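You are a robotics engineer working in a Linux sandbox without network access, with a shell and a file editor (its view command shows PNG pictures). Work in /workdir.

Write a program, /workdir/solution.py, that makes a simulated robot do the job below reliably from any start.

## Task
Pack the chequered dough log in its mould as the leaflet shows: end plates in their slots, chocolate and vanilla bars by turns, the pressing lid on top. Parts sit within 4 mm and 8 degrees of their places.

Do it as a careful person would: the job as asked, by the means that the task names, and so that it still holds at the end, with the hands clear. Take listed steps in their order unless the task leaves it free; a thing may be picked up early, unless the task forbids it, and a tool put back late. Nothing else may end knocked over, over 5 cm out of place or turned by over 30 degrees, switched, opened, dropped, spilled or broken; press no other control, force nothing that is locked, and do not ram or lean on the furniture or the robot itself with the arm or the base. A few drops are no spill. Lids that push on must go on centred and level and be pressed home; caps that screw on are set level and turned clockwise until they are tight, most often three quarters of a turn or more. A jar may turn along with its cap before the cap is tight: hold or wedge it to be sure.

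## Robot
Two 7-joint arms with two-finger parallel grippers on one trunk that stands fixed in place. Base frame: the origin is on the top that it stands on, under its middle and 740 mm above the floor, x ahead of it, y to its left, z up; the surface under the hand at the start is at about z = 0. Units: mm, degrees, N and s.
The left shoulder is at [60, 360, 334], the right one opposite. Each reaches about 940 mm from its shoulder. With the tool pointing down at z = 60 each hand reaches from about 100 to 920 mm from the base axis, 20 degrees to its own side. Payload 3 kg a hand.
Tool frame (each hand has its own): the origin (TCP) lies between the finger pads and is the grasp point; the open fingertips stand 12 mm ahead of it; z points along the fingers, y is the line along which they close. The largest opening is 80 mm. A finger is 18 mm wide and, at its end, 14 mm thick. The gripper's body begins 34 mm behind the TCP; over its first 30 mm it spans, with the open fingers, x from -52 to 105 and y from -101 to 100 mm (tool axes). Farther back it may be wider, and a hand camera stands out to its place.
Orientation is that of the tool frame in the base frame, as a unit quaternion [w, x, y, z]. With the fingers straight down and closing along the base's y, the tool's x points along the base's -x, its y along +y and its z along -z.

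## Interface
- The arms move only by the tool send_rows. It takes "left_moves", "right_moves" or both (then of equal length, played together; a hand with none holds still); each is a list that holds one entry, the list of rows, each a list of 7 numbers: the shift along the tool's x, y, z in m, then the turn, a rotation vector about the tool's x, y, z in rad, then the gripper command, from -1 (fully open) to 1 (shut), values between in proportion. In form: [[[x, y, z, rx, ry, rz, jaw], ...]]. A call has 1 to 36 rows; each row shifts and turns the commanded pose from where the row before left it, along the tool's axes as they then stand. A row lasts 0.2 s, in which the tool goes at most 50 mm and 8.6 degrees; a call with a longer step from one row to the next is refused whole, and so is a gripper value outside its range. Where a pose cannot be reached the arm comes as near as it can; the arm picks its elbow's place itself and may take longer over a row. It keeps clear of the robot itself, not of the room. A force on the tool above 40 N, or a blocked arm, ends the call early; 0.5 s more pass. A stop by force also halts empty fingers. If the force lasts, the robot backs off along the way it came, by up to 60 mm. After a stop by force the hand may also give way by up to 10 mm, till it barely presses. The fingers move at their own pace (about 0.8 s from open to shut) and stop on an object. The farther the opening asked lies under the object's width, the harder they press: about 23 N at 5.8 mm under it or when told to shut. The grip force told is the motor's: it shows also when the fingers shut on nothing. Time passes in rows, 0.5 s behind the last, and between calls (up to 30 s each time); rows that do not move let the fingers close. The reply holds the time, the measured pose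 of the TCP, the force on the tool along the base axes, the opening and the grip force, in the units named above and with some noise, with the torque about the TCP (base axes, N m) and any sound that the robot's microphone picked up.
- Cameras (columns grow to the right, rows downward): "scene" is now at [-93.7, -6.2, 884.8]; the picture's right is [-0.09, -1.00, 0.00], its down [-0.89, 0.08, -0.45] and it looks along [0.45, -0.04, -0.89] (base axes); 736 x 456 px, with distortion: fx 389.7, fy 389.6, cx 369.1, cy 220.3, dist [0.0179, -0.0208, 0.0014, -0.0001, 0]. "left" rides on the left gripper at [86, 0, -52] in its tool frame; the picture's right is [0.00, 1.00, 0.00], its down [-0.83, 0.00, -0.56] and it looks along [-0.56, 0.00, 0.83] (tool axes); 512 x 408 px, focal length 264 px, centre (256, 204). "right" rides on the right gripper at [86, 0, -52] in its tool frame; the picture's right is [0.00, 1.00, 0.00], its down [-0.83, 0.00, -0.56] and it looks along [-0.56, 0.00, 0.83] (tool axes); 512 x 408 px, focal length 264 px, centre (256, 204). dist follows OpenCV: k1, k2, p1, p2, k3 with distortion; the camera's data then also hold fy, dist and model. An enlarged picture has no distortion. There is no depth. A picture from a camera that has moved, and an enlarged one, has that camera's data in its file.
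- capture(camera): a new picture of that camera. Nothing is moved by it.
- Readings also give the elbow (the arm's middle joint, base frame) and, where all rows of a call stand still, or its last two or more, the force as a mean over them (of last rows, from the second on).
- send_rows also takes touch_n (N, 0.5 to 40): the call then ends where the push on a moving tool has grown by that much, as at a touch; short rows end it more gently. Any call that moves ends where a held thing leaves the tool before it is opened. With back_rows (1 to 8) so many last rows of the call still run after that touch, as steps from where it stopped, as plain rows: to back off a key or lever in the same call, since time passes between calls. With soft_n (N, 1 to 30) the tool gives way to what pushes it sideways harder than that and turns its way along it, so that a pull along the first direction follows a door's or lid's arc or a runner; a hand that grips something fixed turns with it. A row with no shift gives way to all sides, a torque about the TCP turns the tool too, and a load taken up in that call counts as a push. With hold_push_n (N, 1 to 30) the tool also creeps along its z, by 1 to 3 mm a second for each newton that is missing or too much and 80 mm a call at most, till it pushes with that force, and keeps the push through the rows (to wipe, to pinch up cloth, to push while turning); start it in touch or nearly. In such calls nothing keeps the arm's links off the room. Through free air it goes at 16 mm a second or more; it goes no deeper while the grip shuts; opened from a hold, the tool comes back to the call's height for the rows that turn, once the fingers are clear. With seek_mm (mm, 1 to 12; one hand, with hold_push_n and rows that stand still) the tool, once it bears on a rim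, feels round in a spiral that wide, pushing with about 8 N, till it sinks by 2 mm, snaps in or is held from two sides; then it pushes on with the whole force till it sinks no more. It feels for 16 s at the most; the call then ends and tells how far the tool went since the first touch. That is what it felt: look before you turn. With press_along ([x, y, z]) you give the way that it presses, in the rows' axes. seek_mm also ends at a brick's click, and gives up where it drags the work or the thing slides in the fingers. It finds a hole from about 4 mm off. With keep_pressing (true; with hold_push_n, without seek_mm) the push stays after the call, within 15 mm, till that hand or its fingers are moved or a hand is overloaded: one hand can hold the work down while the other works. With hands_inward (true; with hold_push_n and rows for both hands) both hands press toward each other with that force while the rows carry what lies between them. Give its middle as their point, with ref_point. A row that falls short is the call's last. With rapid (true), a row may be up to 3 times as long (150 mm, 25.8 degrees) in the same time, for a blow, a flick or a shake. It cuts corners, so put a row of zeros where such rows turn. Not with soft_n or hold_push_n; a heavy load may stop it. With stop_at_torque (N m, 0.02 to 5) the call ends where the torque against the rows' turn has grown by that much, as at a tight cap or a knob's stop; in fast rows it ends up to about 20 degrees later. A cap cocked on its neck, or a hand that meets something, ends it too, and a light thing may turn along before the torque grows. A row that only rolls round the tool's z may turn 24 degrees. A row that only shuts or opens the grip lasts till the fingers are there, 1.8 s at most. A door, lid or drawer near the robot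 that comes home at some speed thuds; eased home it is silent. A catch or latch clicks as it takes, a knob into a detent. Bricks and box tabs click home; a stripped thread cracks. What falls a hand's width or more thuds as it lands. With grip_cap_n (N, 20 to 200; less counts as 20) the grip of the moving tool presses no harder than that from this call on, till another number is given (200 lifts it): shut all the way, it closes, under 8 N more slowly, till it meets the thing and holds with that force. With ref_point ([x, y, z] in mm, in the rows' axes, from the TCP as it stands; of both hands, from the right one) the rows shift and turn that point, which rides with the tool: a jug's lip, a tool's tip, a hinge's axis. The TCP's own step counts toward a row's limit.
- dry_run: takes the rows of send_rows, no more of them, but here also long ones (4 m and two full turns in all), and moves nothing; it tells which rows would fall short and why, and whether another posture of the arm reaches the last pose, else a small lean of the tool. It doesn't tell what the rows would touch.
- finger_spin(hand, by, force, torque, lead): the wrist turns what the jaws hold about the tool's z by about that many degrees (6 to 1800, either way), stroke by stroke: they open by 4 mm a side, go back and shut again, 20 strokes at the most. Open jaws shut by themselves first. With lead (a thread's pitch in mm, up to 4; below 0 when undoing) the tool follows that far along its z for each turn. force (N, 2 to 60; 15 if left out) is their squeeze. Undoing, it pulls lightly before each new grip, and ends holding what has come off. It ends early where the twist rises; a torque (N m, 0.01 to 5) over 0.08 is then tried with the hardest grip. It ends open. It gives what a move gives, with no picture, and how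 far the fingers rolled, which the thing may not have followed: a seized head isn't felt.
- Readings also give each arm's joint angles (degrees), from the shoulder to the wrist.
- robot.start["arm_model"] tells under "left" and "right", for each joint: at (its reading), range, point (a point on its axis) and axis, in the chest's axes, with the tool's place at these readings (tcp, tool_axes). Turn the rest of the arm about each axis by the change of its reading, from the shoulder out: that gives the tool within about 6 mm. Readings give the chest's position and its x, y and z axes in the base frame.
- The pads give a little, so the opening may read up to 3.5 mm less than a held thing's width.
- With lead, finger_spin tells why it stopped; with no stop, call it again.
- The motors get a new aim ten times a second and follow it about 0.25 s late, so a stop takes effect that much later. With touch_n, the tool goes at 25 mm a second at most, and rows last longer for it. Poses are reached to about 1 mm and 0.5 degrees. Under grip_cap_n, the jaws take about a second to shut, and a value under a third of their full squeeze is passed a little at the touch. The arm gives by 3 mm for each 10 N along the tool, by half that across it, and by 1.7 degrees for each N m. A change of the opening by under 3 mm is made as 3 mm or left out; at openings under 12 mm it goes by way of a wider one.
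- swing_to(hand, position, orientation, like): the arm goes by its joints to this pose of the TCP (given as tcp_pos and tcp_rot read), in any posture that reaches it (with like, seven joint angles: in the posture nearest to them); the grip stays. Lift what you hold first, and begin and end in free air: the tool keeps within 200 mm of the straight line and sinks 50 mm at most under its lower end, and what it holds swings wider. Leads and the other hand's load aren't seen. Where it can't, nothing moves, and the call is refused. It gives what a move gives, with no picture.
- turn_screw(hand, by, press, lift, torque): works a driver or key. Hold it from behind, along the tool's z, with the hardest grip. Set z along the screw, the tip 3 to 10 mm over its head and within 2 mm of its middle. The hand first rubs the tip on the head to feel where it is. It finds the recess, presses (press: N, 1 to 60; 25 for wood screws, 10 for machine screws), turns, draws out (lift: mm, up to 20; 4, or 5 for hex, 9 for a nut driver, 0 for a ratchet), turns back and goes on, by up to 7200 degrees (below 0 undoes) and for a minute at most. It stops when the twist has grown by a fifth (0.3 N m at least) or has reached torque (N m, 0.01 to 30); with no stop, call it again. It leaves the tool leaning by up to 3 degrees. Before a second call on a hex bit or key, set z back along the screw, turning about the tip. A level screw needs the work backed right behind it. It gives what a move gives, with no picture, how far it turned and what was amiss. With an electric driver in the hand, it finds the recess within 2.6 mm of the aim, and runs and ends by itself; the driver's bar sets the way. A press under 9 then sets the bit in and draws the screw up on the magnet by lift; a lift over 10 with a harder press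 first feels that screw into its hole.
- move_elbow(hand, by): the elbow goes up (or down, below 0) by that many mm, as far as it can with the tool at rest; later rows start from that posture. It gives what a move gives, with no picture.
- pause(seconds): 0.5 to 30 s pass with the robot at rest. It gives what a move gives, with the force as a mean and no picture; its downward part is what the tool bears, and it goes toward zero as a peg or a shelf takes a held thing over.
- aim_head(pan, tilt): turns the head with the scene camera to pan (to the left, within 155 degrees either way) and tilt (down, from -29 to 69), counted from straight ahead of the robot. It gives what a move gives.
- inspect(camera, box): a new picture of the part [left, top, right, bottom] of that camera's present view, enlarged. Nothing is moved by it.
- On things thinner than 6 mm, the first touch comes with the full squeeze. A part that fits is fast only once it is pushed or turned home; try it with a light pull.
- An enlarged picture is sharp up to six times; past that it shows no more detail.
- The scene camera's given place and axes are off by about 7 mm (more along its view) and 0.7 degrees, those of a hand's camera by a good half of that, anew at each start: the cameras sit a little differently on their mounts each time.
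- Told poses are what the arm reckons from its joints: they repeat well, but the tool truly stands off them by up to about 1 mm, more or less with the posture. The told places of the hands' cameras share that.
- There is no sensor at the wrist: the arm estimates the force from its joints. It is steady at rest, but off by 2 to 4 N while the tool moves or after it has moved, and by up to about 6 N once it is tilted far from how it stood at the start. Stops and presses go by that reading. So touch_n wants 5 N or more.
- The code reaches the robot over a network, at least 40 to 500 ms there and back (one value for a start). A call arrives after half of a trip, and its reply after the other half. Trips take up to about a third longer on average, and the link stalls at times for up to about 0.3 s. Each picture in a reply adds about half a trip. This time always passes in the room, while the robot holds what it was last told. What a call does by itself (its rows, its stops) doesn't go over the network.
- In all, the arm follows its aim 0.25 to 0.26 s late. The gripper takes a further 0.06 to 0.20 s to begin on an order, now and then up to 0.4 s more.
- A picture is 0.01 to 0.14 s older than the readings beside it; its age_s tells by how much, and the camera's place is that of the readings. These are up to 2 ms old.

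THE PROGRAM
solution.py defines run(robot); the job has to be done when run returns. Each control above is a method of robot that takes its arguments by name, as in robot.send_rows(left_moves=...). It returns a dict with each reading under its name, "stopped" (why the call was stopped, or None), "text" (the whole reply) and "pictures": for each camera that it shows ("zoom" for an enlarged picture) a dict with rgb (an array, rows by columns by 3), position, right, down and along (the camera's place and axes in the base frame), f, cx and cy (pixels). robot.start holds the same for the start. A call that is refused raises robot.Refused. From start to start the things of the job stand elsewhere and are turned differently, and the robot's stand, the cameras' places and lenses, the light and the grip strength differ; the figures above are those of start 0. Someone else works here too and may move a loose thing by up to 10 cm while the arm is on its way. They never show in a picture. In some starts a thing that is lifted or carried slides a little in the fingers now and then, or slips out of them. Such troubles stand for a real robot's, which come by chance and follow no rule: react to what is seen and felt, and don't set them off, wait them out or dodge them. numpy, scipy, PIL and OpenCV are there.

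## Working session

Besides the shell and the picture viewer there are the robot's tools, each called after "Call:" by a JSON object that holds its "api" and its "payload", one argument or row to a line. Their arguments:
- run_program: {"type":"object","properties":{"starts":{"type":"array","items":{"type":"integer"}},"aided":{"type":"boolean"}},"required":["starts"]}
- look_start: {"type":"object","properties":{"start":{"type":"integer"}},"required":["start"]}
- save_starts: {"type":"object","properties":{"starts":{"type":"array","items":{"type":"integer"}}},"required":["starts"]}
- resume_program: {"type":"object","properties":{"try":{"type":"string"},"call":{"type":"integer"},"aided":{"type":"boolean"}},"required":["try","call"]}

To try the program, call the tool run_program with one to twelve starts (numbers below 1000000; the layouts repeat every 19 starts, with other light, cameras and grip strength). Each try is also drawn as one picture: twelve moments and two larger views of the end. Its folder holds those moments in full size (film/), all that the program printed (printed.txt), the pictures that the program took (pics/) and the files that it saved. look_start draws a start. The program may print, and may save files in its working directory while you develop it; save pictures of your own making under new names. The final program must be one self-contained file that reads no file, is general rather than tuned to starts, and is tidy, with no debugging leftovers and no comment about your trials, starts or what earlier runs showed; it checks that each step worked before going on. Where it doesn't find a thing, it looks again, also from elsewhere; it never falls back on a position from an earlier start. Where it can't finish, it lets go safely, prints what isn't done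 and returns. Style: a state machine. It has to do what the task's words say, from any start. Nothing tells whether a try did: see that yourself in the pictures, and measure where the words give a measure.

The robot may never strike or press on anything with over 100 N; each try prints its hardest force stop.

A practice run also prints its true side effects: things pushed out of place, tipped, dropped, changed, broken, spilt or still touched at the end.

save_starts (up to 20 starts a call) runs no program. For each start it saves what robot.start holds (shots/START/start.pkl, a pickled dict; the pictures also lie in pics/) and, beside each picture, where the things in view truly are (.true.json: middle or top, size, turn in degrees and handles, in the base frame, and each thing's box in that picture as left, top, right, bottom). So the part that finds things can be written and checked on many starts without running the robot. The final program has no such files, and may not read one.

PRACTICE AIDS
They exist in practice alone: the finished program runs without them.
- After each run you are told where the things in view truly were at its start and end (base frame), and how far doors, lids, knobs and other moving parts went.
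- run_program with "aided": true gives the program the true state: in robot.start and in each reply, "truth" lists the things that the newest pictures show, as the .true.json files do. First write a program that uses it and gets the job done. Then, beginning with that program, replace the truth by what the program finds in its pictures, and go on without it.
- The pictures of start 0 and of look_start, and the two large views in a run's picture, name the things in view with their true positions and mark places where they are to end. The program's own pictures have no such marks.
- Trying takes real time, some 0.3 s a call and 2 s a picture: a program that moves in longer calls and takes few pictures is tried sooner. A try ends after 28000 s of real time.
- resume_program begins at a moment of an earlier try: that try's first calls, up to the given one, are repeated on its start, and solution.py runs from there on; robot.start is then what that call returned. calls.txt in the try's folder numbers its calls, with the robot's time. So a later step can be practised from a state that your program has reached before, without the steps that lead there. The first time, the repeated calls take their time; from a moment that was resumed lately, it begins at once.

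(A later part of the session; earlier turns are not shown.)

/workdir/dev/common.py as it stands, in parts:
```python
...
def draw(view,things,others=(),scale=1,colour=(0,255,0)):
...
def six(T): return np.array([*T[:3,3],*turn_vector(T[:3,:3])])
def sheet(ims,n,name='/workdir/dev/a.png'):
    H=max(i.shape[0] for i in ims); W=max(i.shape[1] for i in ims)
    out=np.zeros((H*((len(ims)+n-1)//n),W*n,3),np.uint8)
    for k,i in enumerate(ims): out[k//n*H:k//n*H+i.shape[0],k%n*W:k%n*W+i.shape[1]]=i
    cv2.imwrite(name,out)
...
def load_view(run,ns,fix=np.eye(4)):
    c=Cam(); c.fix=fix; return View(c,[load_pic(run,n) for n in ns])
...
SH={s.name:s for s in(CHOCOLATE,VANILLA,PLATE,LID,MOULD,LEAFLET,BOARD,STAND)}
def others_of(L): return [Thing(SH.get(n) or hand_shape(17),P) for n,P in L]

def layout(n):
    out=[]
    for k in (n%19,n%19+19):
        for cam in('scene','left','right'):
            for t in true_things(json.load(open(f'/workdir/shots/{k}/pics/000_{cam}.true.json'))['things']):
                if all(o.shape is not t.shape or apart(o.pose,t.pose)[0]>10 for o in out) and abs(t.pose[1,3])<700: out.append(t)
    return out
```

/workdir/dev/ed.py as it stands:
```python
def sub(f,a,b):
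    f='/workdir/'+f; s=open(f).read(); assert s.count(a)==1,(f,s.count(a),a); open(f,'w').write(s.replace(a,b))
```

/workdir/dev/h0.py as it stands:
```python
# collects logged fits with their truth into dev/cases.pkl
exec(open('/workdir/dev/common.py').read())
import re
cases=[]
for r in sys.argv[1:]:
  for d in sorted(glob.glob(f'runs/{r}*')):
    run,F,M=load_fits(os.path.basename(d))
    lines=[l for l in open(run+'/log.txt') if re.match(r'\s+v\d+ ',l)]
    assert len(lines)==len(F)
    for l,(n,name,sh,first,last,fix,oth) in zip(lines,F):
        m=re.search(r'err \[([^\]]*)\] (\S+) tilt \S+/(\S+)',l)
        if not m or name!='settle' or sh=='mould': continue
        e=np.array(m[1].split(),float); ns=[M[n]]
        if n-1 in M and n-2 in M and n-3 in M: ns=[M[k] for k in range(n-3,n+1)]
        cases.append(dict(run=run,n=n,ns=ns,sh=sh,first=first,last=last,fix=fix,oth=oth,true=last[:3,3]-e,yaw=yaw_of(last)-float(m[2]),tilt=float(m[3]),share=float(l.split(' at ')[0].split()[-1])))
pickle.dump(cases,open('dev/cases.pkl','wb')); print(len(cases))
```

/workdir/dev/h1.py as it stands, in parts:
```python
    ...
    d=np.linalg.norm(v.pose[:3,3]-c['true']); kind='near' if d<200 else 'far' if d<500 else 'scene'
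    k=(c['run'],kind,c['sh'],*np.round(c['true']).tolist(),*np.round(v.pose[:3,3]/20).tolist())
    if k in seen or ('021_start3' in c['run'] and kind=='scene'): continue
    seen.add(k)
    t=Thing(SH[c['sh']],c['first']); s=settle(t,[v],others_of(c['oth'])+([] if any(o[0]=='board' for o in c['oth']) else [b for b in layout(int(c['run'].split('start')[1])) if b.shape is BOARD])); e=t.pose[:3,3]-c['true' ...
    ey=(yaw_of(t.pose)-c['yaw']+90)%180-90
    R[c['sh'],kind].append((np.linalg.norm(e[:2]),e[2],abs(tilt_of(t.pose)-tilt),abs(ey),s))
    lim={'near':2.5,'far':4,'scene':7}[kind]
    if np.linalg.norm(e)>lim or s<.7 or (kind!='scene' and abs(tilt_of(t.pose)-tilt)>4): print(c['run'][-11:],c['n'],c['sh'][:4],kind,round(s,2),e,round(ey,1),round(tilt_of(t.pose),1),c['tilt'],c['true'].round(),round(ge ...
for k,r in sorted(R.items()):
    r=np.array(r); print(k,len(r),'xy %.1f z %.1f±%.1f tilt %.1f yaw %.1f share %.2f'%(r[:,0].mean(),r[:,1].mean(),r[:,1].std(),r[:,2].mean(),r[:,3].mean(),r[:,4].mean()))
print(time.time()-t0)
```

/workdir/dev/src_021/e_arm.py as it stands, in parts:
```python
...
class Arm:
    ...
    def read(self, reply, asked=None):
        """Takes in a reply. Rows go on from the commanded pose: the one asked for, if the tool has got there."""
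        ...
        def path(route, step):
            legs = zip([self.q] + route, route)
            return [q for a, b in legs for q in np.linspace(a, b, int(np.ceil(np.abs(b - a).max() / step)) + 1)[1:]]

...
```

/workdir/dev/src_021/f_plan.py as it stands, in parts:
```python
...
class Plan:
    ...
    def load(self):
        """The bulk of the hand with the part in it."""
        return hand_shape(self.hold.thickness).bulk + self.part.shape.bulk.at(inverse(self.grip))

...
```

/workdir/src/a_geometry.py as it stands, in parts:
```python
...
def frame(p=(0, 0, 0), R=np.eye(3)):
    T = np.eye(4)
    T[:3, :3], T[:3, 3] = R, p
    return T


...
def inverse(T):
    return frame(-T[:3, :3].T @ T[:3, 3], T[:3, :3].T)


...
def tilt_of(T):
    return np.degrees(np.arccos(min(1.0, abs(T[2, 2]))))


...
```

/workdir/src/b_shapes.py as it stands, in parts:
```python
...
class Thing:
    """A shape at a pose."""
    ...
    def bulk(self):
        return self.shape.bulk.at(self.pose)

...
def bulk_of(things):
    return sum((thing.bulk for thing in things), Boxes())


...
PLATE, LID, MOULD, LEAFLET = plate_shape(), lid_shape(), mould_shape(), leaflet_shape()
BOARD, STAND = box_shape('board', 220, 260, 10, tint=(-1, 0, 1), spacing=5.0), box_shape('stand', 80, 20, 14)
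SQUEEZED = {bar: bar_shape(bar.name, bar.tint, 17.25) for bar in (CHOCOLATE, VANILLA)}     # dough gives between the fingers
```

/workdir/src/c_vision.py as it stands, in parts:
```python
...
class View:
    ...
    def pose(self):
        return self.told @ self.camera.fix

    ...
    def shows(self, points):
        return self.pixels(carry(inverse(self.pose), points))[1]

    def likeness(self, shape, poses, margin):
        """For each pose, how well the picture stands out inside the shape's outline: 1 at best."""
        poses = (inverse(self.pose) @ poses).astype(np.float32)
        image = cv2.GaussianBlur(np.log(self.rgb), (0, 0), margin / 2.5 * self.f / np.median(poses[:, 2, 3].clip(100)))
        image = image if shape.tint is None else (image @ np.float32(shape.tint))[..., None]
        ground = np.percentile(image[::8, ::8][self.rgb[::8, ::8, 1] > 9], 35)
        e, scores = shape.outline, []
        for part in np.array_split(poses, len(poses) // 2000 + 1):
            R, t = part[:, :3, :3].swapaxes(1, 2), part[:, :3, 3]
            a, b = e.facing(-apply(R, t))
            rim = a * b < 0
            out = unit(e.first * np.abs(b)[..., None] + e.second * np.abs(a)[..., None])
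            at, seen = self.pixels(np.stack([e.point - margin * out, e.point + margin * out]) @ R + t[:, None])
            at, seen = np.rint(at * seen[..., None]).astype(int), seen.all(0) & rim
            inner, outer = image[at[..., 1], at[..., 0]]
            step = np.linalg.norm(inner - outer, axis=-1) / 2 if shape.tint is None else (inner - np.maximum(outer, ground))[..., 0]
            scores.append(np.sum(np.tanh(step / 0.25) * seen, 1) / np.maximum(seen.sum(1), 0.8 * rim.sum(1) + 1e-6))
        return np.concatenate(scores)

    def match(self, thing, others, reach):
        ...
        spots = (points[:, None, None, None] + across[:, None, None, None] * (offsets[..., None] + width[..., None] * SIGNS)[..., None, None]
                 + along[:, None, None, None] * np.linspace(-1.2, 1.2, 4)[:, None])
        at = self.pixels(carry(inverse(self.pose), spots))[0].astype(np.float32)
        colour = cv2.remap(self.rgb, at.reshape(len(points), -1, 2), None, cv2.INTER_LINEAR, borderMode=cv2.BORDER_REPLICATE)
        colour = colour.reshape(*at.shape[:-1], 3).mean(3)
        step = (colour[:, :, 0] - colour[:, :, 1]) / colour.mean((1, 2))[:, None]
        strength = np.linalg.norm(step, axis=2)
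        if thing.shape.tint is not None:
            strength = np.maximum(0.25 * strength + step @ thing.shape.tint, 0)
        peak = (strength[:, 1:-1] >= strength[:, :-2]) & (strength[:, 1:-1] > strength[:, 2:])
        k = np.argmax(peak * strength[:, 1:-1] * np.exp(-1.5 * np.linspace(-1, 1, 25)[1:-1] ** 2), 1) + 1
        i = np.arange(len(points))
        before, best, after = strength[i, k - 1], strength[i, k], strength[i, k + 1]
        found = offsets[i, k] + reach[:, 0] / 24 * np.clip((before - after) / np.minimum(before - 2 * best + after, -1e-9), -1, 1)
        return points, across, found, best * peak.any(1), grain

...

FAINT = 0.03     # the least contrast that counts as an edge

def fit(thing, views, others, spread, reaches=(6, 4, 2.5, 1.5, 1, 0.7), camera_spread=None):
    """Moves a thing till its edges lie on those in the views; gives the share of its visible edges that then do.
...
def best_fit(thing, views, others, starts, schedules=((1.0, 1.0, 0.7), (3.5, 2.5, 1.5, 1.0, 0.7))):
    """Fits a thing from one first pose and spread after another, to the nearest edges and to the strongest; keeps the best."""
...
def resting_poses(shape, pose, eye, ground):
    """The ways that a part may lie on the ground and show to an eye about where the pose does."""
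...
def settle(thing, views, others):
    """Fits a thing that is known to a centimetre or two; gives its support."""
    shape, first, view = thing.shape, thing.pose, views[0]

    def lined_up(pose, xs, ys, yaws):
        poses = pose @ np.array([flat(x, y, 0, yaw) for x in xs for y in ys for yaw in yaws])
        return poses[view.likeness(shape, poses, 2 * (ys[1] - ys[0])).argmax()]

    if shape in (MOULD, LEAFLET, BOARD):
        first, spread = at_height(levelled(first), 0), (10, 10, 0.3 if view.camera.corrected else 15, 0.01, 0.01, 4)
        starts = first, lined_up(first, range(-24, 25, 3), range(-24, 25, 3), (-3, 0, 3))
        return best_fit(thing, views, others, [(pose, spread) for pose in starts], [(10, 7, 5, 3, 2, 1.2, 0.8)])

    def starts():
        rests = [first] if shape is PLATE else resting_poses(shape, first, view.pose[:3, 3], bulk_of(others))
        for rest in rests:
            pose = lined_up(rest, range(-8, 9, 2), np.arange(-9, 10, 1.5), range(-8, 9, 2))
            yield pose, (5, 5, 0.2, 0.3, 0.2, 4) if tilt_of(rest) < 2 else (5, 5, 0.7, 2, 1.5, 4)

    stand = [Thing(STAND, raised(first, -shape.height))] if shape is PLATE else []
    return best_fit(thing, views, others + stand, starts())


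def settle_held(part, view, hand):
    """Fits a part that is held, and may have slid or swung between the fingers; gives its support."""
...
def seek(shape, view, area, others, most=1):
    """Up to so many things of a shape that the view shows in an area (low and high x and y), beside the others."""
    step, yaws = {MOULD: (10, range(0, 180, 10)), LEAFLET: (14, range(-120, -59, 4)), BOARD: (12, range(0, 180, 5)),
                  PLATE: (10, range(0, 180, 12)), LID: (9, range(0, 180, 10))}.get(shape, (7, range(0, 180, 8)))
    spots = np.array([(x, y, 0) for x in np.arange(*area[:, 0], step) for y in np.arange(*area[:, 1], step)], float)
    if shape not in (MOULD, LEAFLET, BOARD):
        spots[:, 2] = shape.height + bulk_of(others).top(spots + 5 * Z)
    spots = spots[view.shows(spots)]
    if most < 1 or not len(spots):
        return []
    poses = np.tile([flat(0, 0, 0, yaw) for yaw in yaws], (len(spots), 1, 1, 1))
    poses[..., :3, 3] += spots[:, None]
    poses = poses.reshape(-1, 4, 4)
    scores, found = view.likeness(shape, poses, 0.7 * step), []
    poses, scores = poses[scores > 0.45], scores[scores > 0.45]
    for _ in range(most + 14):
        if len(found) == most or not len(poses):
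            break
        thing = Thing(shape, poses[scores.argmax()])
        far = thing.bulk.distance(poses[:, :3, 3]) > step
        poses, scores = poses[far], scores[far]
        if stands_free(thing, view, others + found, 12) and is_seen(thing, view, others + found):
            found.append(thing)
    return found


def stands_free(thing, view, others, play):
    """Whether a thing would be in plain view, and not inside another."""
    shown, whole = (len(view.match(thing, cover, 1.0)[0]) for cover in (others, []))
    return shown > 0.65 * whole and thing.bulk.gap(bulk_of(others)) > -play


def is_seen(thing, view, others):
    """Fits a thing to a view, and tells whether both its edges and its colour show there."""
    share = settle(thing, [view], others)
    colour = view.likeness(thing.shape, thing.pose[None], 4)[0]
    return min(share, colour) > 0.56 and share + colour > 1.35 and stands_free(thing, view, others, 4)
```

```bash
cd /workdir && cat > dev/h3.py <<'E'
exec(open('/workdir/dev/common.py').read())
ims=[]
for run in sys.argv[1:]:
    n=int(run.rstrip('/').split('start')[1]); TT=layout(n)
    v=load_view(run,sorted(int(os.path.basename(f)[:-10]) for f in glob.glob(run+'/pics/*_zoom.json'))[:4])
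    m=[t for t in TT if t.shape is MOULD][0]; f=seek(MOULD,v,np.array([[220,-350],[560,350]]),[])
    v.camera.fix=inverse(v.told)@frame(m.pose[:3,3]-f[0].pose[:3,3])@v.told; fit(m,[v],[],[.001]*6,reaches=(14,10,6,4,2.5,1.5,1,.7),camera_spread=[5,5,7,.6,.6,.6]); v.camera.corrected=True
    B=[t for t in TT if t.shape in (BOARD,LEAFLET)]
    print(n,v.size,[(round(settle(b,[v],[m]),2),round(v.likeness(b.shape,b.pose[None],4)[0],2)) for b in B])
    im=draw(v,B,[m]); g=np.log(v.rgb)@np.float32((-1,0,1)); g=cv2.cvtColor(np.clip(200+g*200,0,255).astype('u1'),cv2.COLOR_GRAY2BGR)
    ims+=[im[40:640,150:1150],g[40:640,150:1150]]
sheet(ims,2)
E
python dev/h3.py runs/021_start1 runs/021_start9
```

```text
1 [1411  870] [(np.float64(0.51), np.float64(0.48)), (np.float64(0.65), np.float64(0.83)), (np.float64(0.68), np.float64(0.37))]
9 [1411  870] [(np.float64(0.54), np.float64(0.81)), (np.float64(0.78), np.float64(0.34)), (np.float64(0.73), np.float64(0.54))]
```

View /workdir/dev/a.png

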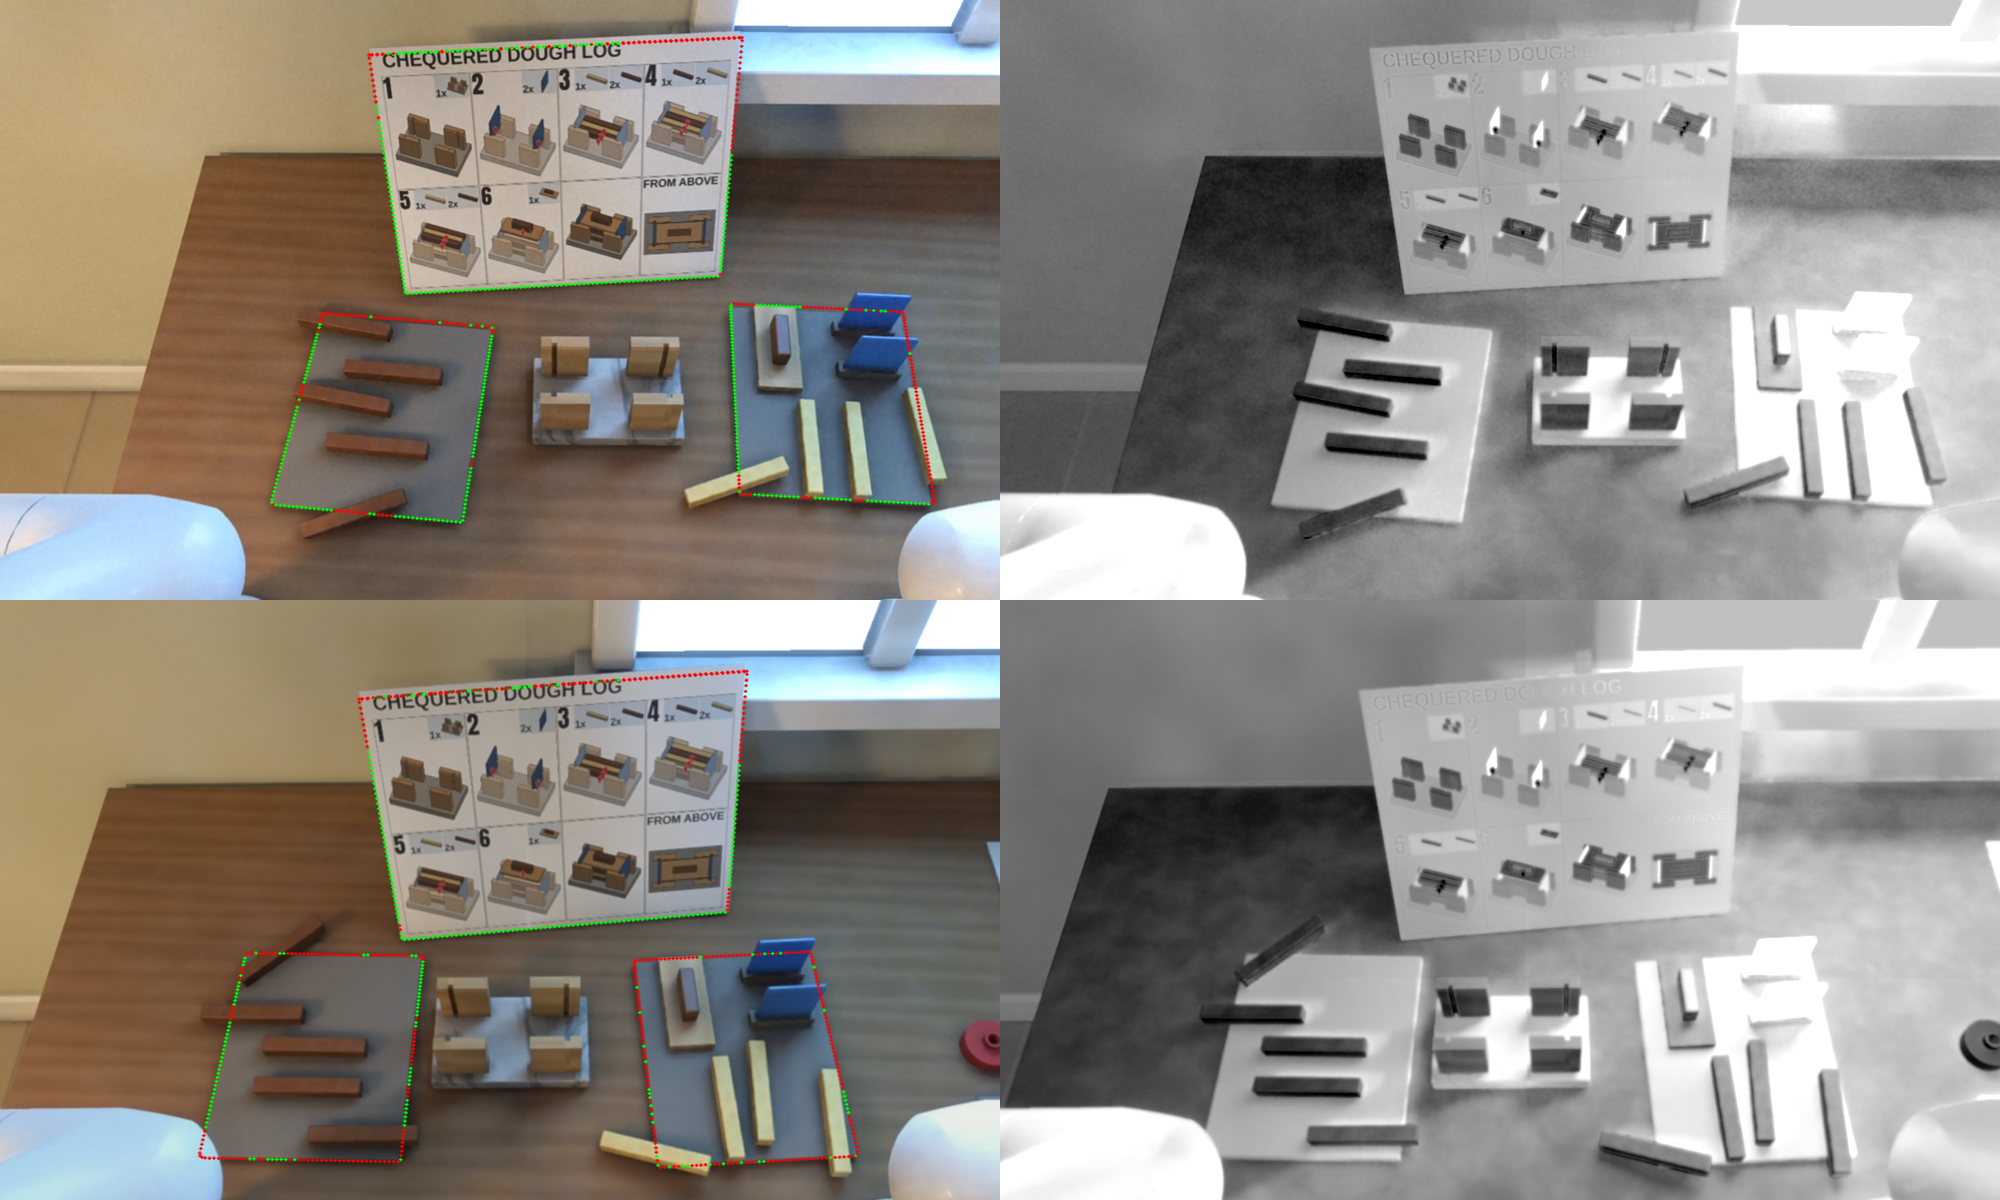

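```bash
cd /workdir && python - <<'E'
exec(open('dev/ed.py').read())
sub('src/b_shapes.py',"SQUEEZED = {","FIXTURES = MOULD, LEAFLET, BOARD\nSQUEEZED = {")
sub('src/b_shapes.py',"tint=(-1, 0, 1)","tint=(-1.5, 0, 1.5)")
sub('src/c_vision.py',"    if shape in (MOULD, LEAFLET, BOARD):","    if shape in FIXTURES:")
sub('src/c_vision.py',"if shape not in (MOULD, LEAFLET, BOARD):","if shape not in FIXTURES:")
sub('src/c_vision.py',"ground = np.percentile(image[::8, ::8][self.rgb[::8, ::8, 1] > 9], 35)","ground = np.percentile(image[::8, ::8][self.rgb[::8, ::8, 1] > 9], 0 if shape in FIXTURES else 35)")
sub('src/c_vision.py',"    return min(share, colour) > 0.56 and share + colour > 1.35 and stands_free(thing, view, others, 4)",
"""    if thing.shape in FIXTURES:
        return share > 0.4 and colour > 0.55 and share + colour > 1.1
    return min(share, colour) > 0.56 and share + colour > 1.35 and stands_free(thing, view, others, 4)""")
sub('src/c_vision.py',"np.maximum(0.25 * strength + step @ thing.shape.tint, 0)","np.maximum(GEN * strength + step @ (thing.shape.tint - PURE * np.mean(thing.shape.tint)), 0)")
sub('src/c_vision.py',"FAINT = 0.03 ","import os; GEN, PURE = float(os.environ.get('GEN', .25)), float(os.environ.get('PURE', 0))\nFAINT = 0.03 ")
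s=open('dev/h0.py').read()
s=s.replace("if not m or name!='settle' or sh=='mould': continue","if not m or sh=='mould' or name=='fit': continue\n        if name=='best_fit': ns2=[M[n+2]] if n+2 in M else None\n        if name=='best_fit' and not ns2: continue").replace("dict(run=run,","dict(name=name,ns2=ns2 if name=='best_fit' else None,run=run,")
open('dev/h0.py','w').write(s)
s=open('dev/h1.py').read()
s=s.replace("    k=(c['run'],kind","    if c['name']!='settle': kind=c['name'][-4:]\n    if kind not in os.environ.get('K','near far scene held _fit'): continue\n    k=(c['run'],kind")
s=s.replace("t=Thing(SH[c['sh']],c['first']); s=settle(t,[v],others_of(c['oth'])+([] if any(o[0]=='board' for o in c['oth']) else [b for b in layout(int(c['run'].split('start')[1])) if b.shape is BOARD])); e=",
"""t=Thing(SH[c['sh']],c['first']); O=others_of(c['oth'])
    if kind=='held': s=settle_held(t,v,O[0])
    elif kind=='_fit': s=best_fit(t,[v,load_view(c['run'],c['ns2'],c['fix'])],O,[(c['first']@frame((x,0,0)),(2,2,.5,.5,.5,2)) for x in(0,-3,3)])
    else: s=settle(t,[v],O+([] if any(o[0]=='board' for o in c['oth']) else [b for b in layout(int(c['run'].split('start')[1])) if b.shape is BOARD]))
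    e=""").replace("lim={","lim={'held':2.5,'_fit':2.5,").replace("round(getattr(t,'swell',0),2))","'') if 'Q' not in os.environ else 0").replace("(np.linalg.norm(e[:2]),e[2],abs(tilt_of(t.pose)-tilt),abs(ey),s)","(np.linalg.norm(e[:2]),e[2],abs(tilt_of(t.pose)-tilt),abs(ey),s,s<.7)").replace("r[:,4].mean()))","r[:,4].mean()),int(r[:,5].sum()))")
open('dev/h1.py','w').write(s)
E
python dev/h0.py 020 021; export OMP_NUM_THREADS=1 OPENBLAS_NUM_THREADS=1; (Q=1 python dev/h1.py vanilla > /tmp/a 2>&1; Q=1 GEN=.25 PURE=1 python dev/h1.py vanilla > /tmp/b 2>&1 ) & (Q=1 GEN=.12 PURE=1 python dev/h1.py vanilla > /tmp/c 2>&1; Q=1 GEN=.05 PURE=1 python dev/h1.py vanilla > /tmp/d 2>&1); wait; cat /tmp/a /tmp/b /tmp/c /tmp/d
```

```text
1084
('vanilla bar', '_fit') 20 xy 1.5 z -0.2±0.4 tilt 0.2 yaw 0.5 share 0.89 0
('vanilla bar', 'far') 99 xy 1.7 z -0.0±0.2 tilt 0.3 yaw 0.4 share 0.94 5
('vanilla bar', 'held') 66 xy 1.6 z 1.6±10.9 tilt 2.2 yaw 0.5 share 0.84 3
('vanilla bar', 'near') 48 xy 1.3 z 0.0±0.2 tilt 0.3 yaw 0.5 share 0.98 0
('vanilla bar', 'scene') 31 xy 3.7 z -0.2±1.3 tilt 1.5 yaw 1.0 share 0.88 3
105.94642925262451
('vanilla bar', '_fit') 20 xy 1.5 z -0.2±0.5 tilt 0.2 yaw 0.5 share 0.93 0
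('vanilla bar', 'far') 99 xy 1.6 z -0.0±0.2 tilt 0.2 yaw 0.4 share 0.94 3
('vanilla bar', 'held') 66 xy 1.6 z 2.1±10.7 tilt 1.8 yaw 0.4 share 0.92 2
('vanilla bar', 'near') 48 xy 1.3 z 0.1±0.2 tilt 0.3 yaw 0.5 share 0.99 0
('vanilla bar', 'scene') 31 xy 3.8 z -0.2±1.2 tilt 1.5 yaw 0.9 share 0.93 1
62.616713762283325
('vanilla bar', '_fit') 20 xy 1.6 z -0.1±0.5 tilt 0.2 yaw 0.5 share 0.93 0
('vanilla bar', 'far') 99 xy 1.4 z -0.0±0.2 tilt 0.2 yaw 0.4 share 0.97 2
('vanilla bar', 'held') 66 xy 1.6 z 2.2±10.7 tilt 1.8 yaw 0.4 share 0.93 2
('vanilla bar', 'near') 48 xy 1.3 z 0.1±0.2 tilt 0.4 yaw 0.4 share 0.99 0
('vanilla bar', 'scene') 31 xy 3.7 z -0.2±1.2 tilt 1.5 yaw 1.0 share 0.94 1
68.2206301689148
('vanilla bar', '_fit') 20 xy 1.8 z 0.0±0.4 tilt 0.3 yaw 0.5 share 0.83 2
('vanilla bar', 'far') 99 xy 1.4 z -0.0±0.2 tilt 0.2 yaw 0.4 share 0.98 0
('vanilla bar', 'held') 66 xy 1.6 z 2.1±10.8 tilt 1.7 yaw 0.4 share 0.91 2
('vanilla bar', 'near') 48 xy 1.3 z 0.1±0.2 tilt 0.3 yaw 0.4 share 0.99 0
('vanilla bar', 'scene') 31 xy 3.7 z -0.2±1.2 tilt 1.2 yaw 0.9 share 0.93 2
77.98851227760315
```

```bash
cd /workdir && export OMP_NUM_THREADS=1 OPENBLAS_NUM_THREADS=1; (for w in choc plate; do Q=1 python dev/h1.py $w; done > /tmp/a 2>&1;  K="held _fit near" GEN=.12 PURE=1 python dev/h1.py vanilla > /tmp/d 2>&1) & (for w in choc plate; do Q=1 GEN=.12 PURE=1 python dev/h1.py $w; done > /tmp/b 2>&1; python dev/s2.py runs/016_* runs/020_* runs/021_* > /tmp/c 2>&1); wait; cat /tmp/a /tmp/b /tmp/d /tmp/c
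```

```text
('chocolate bar', '_fit') 24 xy 1.5 z 0.0±0.5 tilt 0.3 yaw 0.3 share 0.86 2
('chocolate bar', 'far') 93 xy 1.5 z -0.0±0.2 tilt 0.2 yaw 0.6 share 0.96 2
('chocolate bar', 'held') 70 xy 1.6 z 0.6±0.7 tilt 0.6 yaw 0.3 share 0.91 1
('chocolate bar', 'near') 35 xy 1.1 z 0.0±0.1 tilt 0.1 yaw 0.5 share 0.98 0
('chocolate bar', 'scene') 45 xy 2.4 z -0.1±0.2 tilt 0.1 yaw 0.6 share 0.88 6
99.52311944961548
('end plate', '_fit') 12 xy 1.0 z -0.1±0.5 tilt 0.3 yaw 0.4 share 0.93 1
('end plate', 'far') 30 xy 1.5 z 0.0±0.0 tilt 0.3 yaw 0.3 share 0.98 0
('end plate', 'held') 32 xy 0.7 z 0.2±0.5 tilt 0.4 yaw 0.3 share 0.95 0
('end plate', 'near') 17 xy 1.1 z -0.0±0.0 tilt 0.2 yaw 0.3 share 0.95 0
('end plate', 'scene') 12 xy 2.7 z 0.0±0.0 tilt 0.0 yaw 0.3 share 0.98 0
21.013592958450317
('chocolate bar', '_fit') 24 xy 1.9 z 0.0±0.5 tilt 0.3 yaw 0.3 share 0.87 0
('chocolate bar', 'far') 93 xy 1.5 z -0.0±0.2 tilt 0.2 yaw 0.5 share 0.97 1
('chocolate bar', 'held') 70 xy 1.6 z 0.6±0.8 tilt 0.7 yaw 0.3 share 0.91 0
('chocolate bar', 'near') 35 xy 1.0 z -0.0±0.1 tilt 0.1 yaw 0.4 share 0.97 0
('chocolate bar', 'scene') 45 xy 2.4 z -0.1±0.2 tilt 0.1 yaw 0.6 share 0.89 6
93.95035886764526
('end plate', '_fit') 12 xy 0.9 z -0.1±0.5 tilt 0.3 yaw 0.3 share 0.95 0
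('end plate', 'far') 30 xy 1.5 z 0.0±0.0 tilt 0.3 yaw 0.4 share 0.98 0
('end plate', 'held') 32 xy 0.8 z 0.2±0.5 tilt 0.4 yaw 0.3 share 0.93 0
('end plate', 'near') 17 xy 1.1 z -0.0±0.0 tilt 0.2 yaw 0.4 share 0.95 0
('end plate', 'scene') 12 xy 2.9 z 0.0±0.0 tilt 0.0 yaw 0.4 share 0.97 0
24.067900896072388
/020_start6 371 vani held 0.26 [16.6  0.8 87.8] -0.7 58.8 0.0 [ 294. -407.   19.] 
/020_start6 402 vani held 1.0 [-0.8 -0.5  2.3] -0.1 0.5 0.0 [ 295. -406.  131.] 
/021_start3 434 vani held 0.86 [ 1.2 -1.2  1.9] -0.5 0.3 2.0 [ 371. -150.  116.] 
/021_start5 133 vani near 0.74 [ 2.1  0.  -0. ] -0.4 0.0 11.0 [ 221. -124.   19.] 
/021_start5 198 vani near 1.0 [1.4 2.1 0.1] 0.2 0.0 0.0 [ 293. -186.   19.] 
/021_start5 264 vani near 0.89 [ 4.7  1.9 -0. ] 0.2 0.0 0.0 [ 301. -239.   19.] 
/021_start5 341 vani held 0.84 [ 1.4  0.1 -2.8] 0.3 0.8 3.0 [370.  52. 121.] 
/021_start8 152 vani _fit 0.9 [0.4 2.7 0.1] -0.2 0.3 0.0 [371. -50.  29.] 
/021_start8 263 vani near 0.91 [2.  1.8 0. ] -0.5 0.1 0.0 [ 266. -399.   19.] 
/021_start8 285 vani _fit 0.95 [1.  3.1 0.8] 0.1 0.3 0.0 [351. -50.  47.] 
/021_start8 335 vani held 0.56 [-3.   2.3 10.9] 0.2 51.2 60.0 [ 287. -215.  115.] 
/021_start9 388 vani held 0.95 [-1.6 -2.1  1.9] 0.1 0.5 1.0 [303.  53. 116.] 
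('vanilla bar', '_fit') 20 xy 1.6 z -0.1±0.5 tilt 0.2 yaw 0.5 share 0.93 0
('vanilla bar', 'held') 66 xy 1.6 z 2.2±10.7 tilt 1.8 yaw 0.4 share 0.93 2
('vanilla bar', 'near') 48 xy 1.3 z 0.1±0.2 tilt 0.4 yaw 0.4 share 0.99 0
39.59384226799011
38 |moul 1 0.90/0.79/10 |leaf 1 0.89/0.70/0 |boar 2 0.61/0.68/4 0.81/0.74/1 |end  2 1.00/0.75/1 1.00/0.72/0 |vani 4 0.82/0.93/0 1.00/0.93/0 0.97/0.90/1 1.00/0.86/1 |choc 5 1.00/0.97/1 1.00/0.93/1 1.00/0.96/0 0.94/0.91/1 0.95/0.74/1 |pres 1 0.98/0.82/1
39 |moul 1 0.88/0.76/19 |leaf 1 0.86/0.73/1 |boar 1 0.84/0.71/0 0.51/0.45/5 0.10/0.23/196 |end  2 1.00/0.65/13 1.00/0.80/13 |vani 3 0.87/0.89/11 0.93/0.88/11 0.94/0.83/12 0.75/0.55/13 0.12/0.38/178 |choc 4 1.00/0.96/0 1.00/0.96/1 1.00/0.91/0 1.00/0.82/0 0.40/0.58/3 0.43/0.56/371 0.43/0.39/559 0.41/0.46/250 0.16/0.18/861 0.08/0.45/173 0.35/0.40/418 0.46/0.48/125 |pres 0 0.24/0.67/21 0.23/0.67/158 0.40/0.66/206 0.38/0.58/191 0.46/0.55/505 0.38/0.57/507 0.39/0.55/484
41 |moul 1 0.86/0.78/9 |leaf 1 0.30/0.55/147 0.85/0.72/0 |boar 1 0.71/0.92/3 0.46/0.50/4 |end  2 1.00/0.73/14 0.95/0.78/13 |vani 2 0.86/0.91/10 0.92/0.82/12 0.57/0.37/12 |choc 5 1.00/0.95/1 1.00/0.97/0 1.00/0.95/0 0.97/0.83/1 0.48/0.57/351 0.84/0.61/1 |pres 1 0.37/0.74/160 0.88/0.86/13
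4 |moul 1 0.92/0.77/6 |leaf 1 0.65/0.84/1 |boar 2 0.63/0.72/3 0.66/0.77/3 |end  2 0.94/0.83/2 1.00/0.75/1 |vani 4 0.94/0.78/0 0.90/0.80/1 0.92/0.85/0 1.00/0.92/0 |choc 5 1.00/0.93/1 1.00/0.89/0 0.93/0.92/1 0.91/0.81/1 0.85/0.62/1 |pres 1 0.65/0.79/153
6 |moul 1 0.88/0.77/9 |leaf 1 0.62/0.83/1 |boar 2 0.76/0.77/4 0.55/0.73/1 |end  2 0.87/0.83/1 1.00/0.78/1 |vani 3 0.97/0.80/0 0.97/0.71/1 0.96/0.69/0 0.37/0.57/3 |choc 5 1.00/0.97/0 1.00/0.96/0 1.00/0.96/1 0.98/0.95/1 0.98/0.83/1 |pres 1 0.89/0.79/0
0 |moul 1 0.87/0.78/17 |leaf 1 0.63/0.83/1 |boar 2 0.67/0.70/4 0.74/0.83/0 |end  2 1.00/0.68/1 0.97/0.80/1 |vani 4 0.90/0.91/1 1.00/0.92/0 0.72/0.85/0 0.97/0.77/1 |choc 5 1.00/0.96/0 1.00/0.95/0 0.96/0.92/0 0.96/0.90/0 0.92/0.73/1 |pres 1 0.96/0.82/1
1 |moul 1 0.92/0.77/15 |leaf 1 0.64/0.83/1 |boar 1 0.68/0.69/4 0.52/0.50/5 |end  2 1.00/0.81/13 1.00/0.65/13 |vani 3 0.89/0.85/11 0.92/0.75/12 0.95/0.55/12 0.94/0.66/12 0.36/0.41/101 |choc 4 1.00/0.97/0 1.00/0.96/1 0.99/0.91/0 0.91/0.82/0 0.82/0.54/1 0.46/0.45/414 0.57/0.47/558 0.61/0.48/296 0.62/0.48/118 0.53/0.48/171 |pres 0 0.38/0.66/18 0.37/0.62/160 0.45/0.68/205 0.50/0.51/226 0.43/0.55/489 0.36/0.50/140 0.52/0.60/506
3 |moul 1 0.88/0.78/16 |leaf 1 0.65/0.80/0 |boar 1 0.69/0.90/4 0.42/0.57/5 |end  2 1.00/0.72/13 0.92/0.81/13 |vani 1 0.90/0.80/10 0.85/0.54/21 0.90/0.44/12 0.97/0.52/11 |choc 5 1.00/0.96/0 1.00/0.96/0 1.00/0.95/0 0.98/0.82/1 0.45/0.64/350 0.79/0.59/1 |pres 1 0.66/0.83/174
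5 |moul 1 0.86/0.78/11 |leaf 1 0.62/0.84/1 |boar 2 0.78/0.74/2 0.70/0.70/4 |end  2 0.99/0.75/0 0.91/0.82/2 |vani 4 1.00/0.93/1 0.84/0.83/0 0.93/0.69/1 0.90/0.77/0 |choc 5 1.00/0.97/0 1.00/0.96/0 1.00/0.95/0 0.94/0.76/0 0.99/0.80/1 |pres 1 0.74/0.87/1
8 |moul 1 0.78/0.78/16 |leaf 1 0.64/0.83/1 |boar 2 0.71/0.89/3 0.55/0.68/4 |end  2 1.00/0.80/1 1.00/0.64/1 |vani 3 0.89/0.90/2 0.75/0.90/3 0.84/0.70/0 |choc 5 1.00/0.97/0 0.95/0.92/0 1.00/0.95/1 1.00/0.95/0 0.95/0.85/0 |pres 1 0.62/0.68/161 0.83/0.87/0
9 |moul 1 0.89/0.79/6 |leaf 1 0.54/0.81/0 |boar 2 0.74/0.68/2 0.76/0.74/1 |end  2 0.99/0.89/2 1.00/0.82/1 |vani 4 0.95/0.88/1 0.97/0.83/0 1.00/0.91/1 0.84/0.83/1 |choc 5 1.00/0.95/0 1.00/0.95/1 1.00/0.84/0 0.98/0.83/0 0.94/0.74/1 |pres 1 0.33/0.63/122 0.79/0.87/1
```

```bash
cd /workdir && python - <<'E'
exec(open('dev/ed.py').read())
sub('src/c_vision.py',"np.maximum(GEN * strength + step @ (thing.shape.tint - PURE * np.mean(thing.shape.tint)), 0)","np.maximum(0.12 * strength + step @ (thing.shape.tint - np.mean(thing.shape.tint)), 0)")
sub('src/c_vision.py',"import os; GEN, PURE = float(os.environ.get('GEN', .25)), float(os.environ.get('PURE', 0))\n","")
E
cat > dev/h4.py <<'E'
exec(open('/workdir/dev/common.py').read())
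C=pickle.load(open('dev/cases.pkl','rb')); ims=[]
for a in sys.argv[1:]:
    r,n,w=a.split(':')
    c=[c for c in C if r in c['run'] and c['n']==int(n) and w in c['sh']][0]
    v=load_view(c['run'],c['ns'],c['fix']); v.camera.corrected=True
    B=[b for b in layout(int(c['run'].split('start')[1])) if b.shape is BOARD]; O=others_of(c['oth'])
    t=Thing(SH[c['sh']],c['first'])
    if c['name']=='settle_held': s=settle_held(t,v,O[0]); B=[]
    else:
        print([(six(p).round(1),round(tilt_of(p))) for p in resting_poses(t.shape,t.pose,v.pose[:3,3],bulk_of(O+B))]); s=settle(t,[v],O+B)
    for b in B:
        p=b.pose
        if v.shows(b.bulk.corners).sum()>=4: print(' board',fit(b,[v],O+[t],(10,10,.1,.01,.01,3)),six(inverse(p)@b.pose))
    print(a,s); im=draw(v,[t]+B,O); ims.append(cv2.resize(im,(640,int(640*im.shape[0]/im.shape[1])),interpolation=cv2.INTER_CUBIC))
sheet(ims,3)
E
python dev/h4.py 021_start5:133:van 021_start5:264:van 021_start8:335:van 021_start5:192:van 021_start0:126:van 020_start4:131:choc
```

```text
[(array([ 231.3, -125.4,   19. ,    0. ,    0. ,  150.1]), 0)]
 board 0.8910891089108911 [ 3.35  3.65 -0.01 -0.   -0.    0.14]
021_start5:133:van 0.7352941176470589
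[(array([ 305.8, -237. ,   19. ,    0. ,    0. ,    9.2]), 0)]
021_start5:264:van 0.8947368421052632
021_start8:335:van 0.5647058823529412
[(array([ 295.5, -185.1,   19. ,    0. ,    0. ,    8.9]), 0)]
 board 0.9180327868852459 [-1.75  3.5  -0.03 -0.    0.    0.16]
021_start5:192:van 0.8969072164948454
[(array([ 274.6, -175.8,   19. ,    0. ,    0. ,  176.3]), 0)]
 board 0.8493150684931506 [ 2.13  1.98 -0.02  0.   -0.   -0.03]
021_start0:126:van 0.9690721649484536
[(array([481.3, 343.8,  18.2,   4.9,  11.2,  51.7]), 12), (array([481.2, 343.7,  19. ,   0. ,   0. ,  52.5]), 0)]
020_start4:131:choc 0.6391752577319587
```

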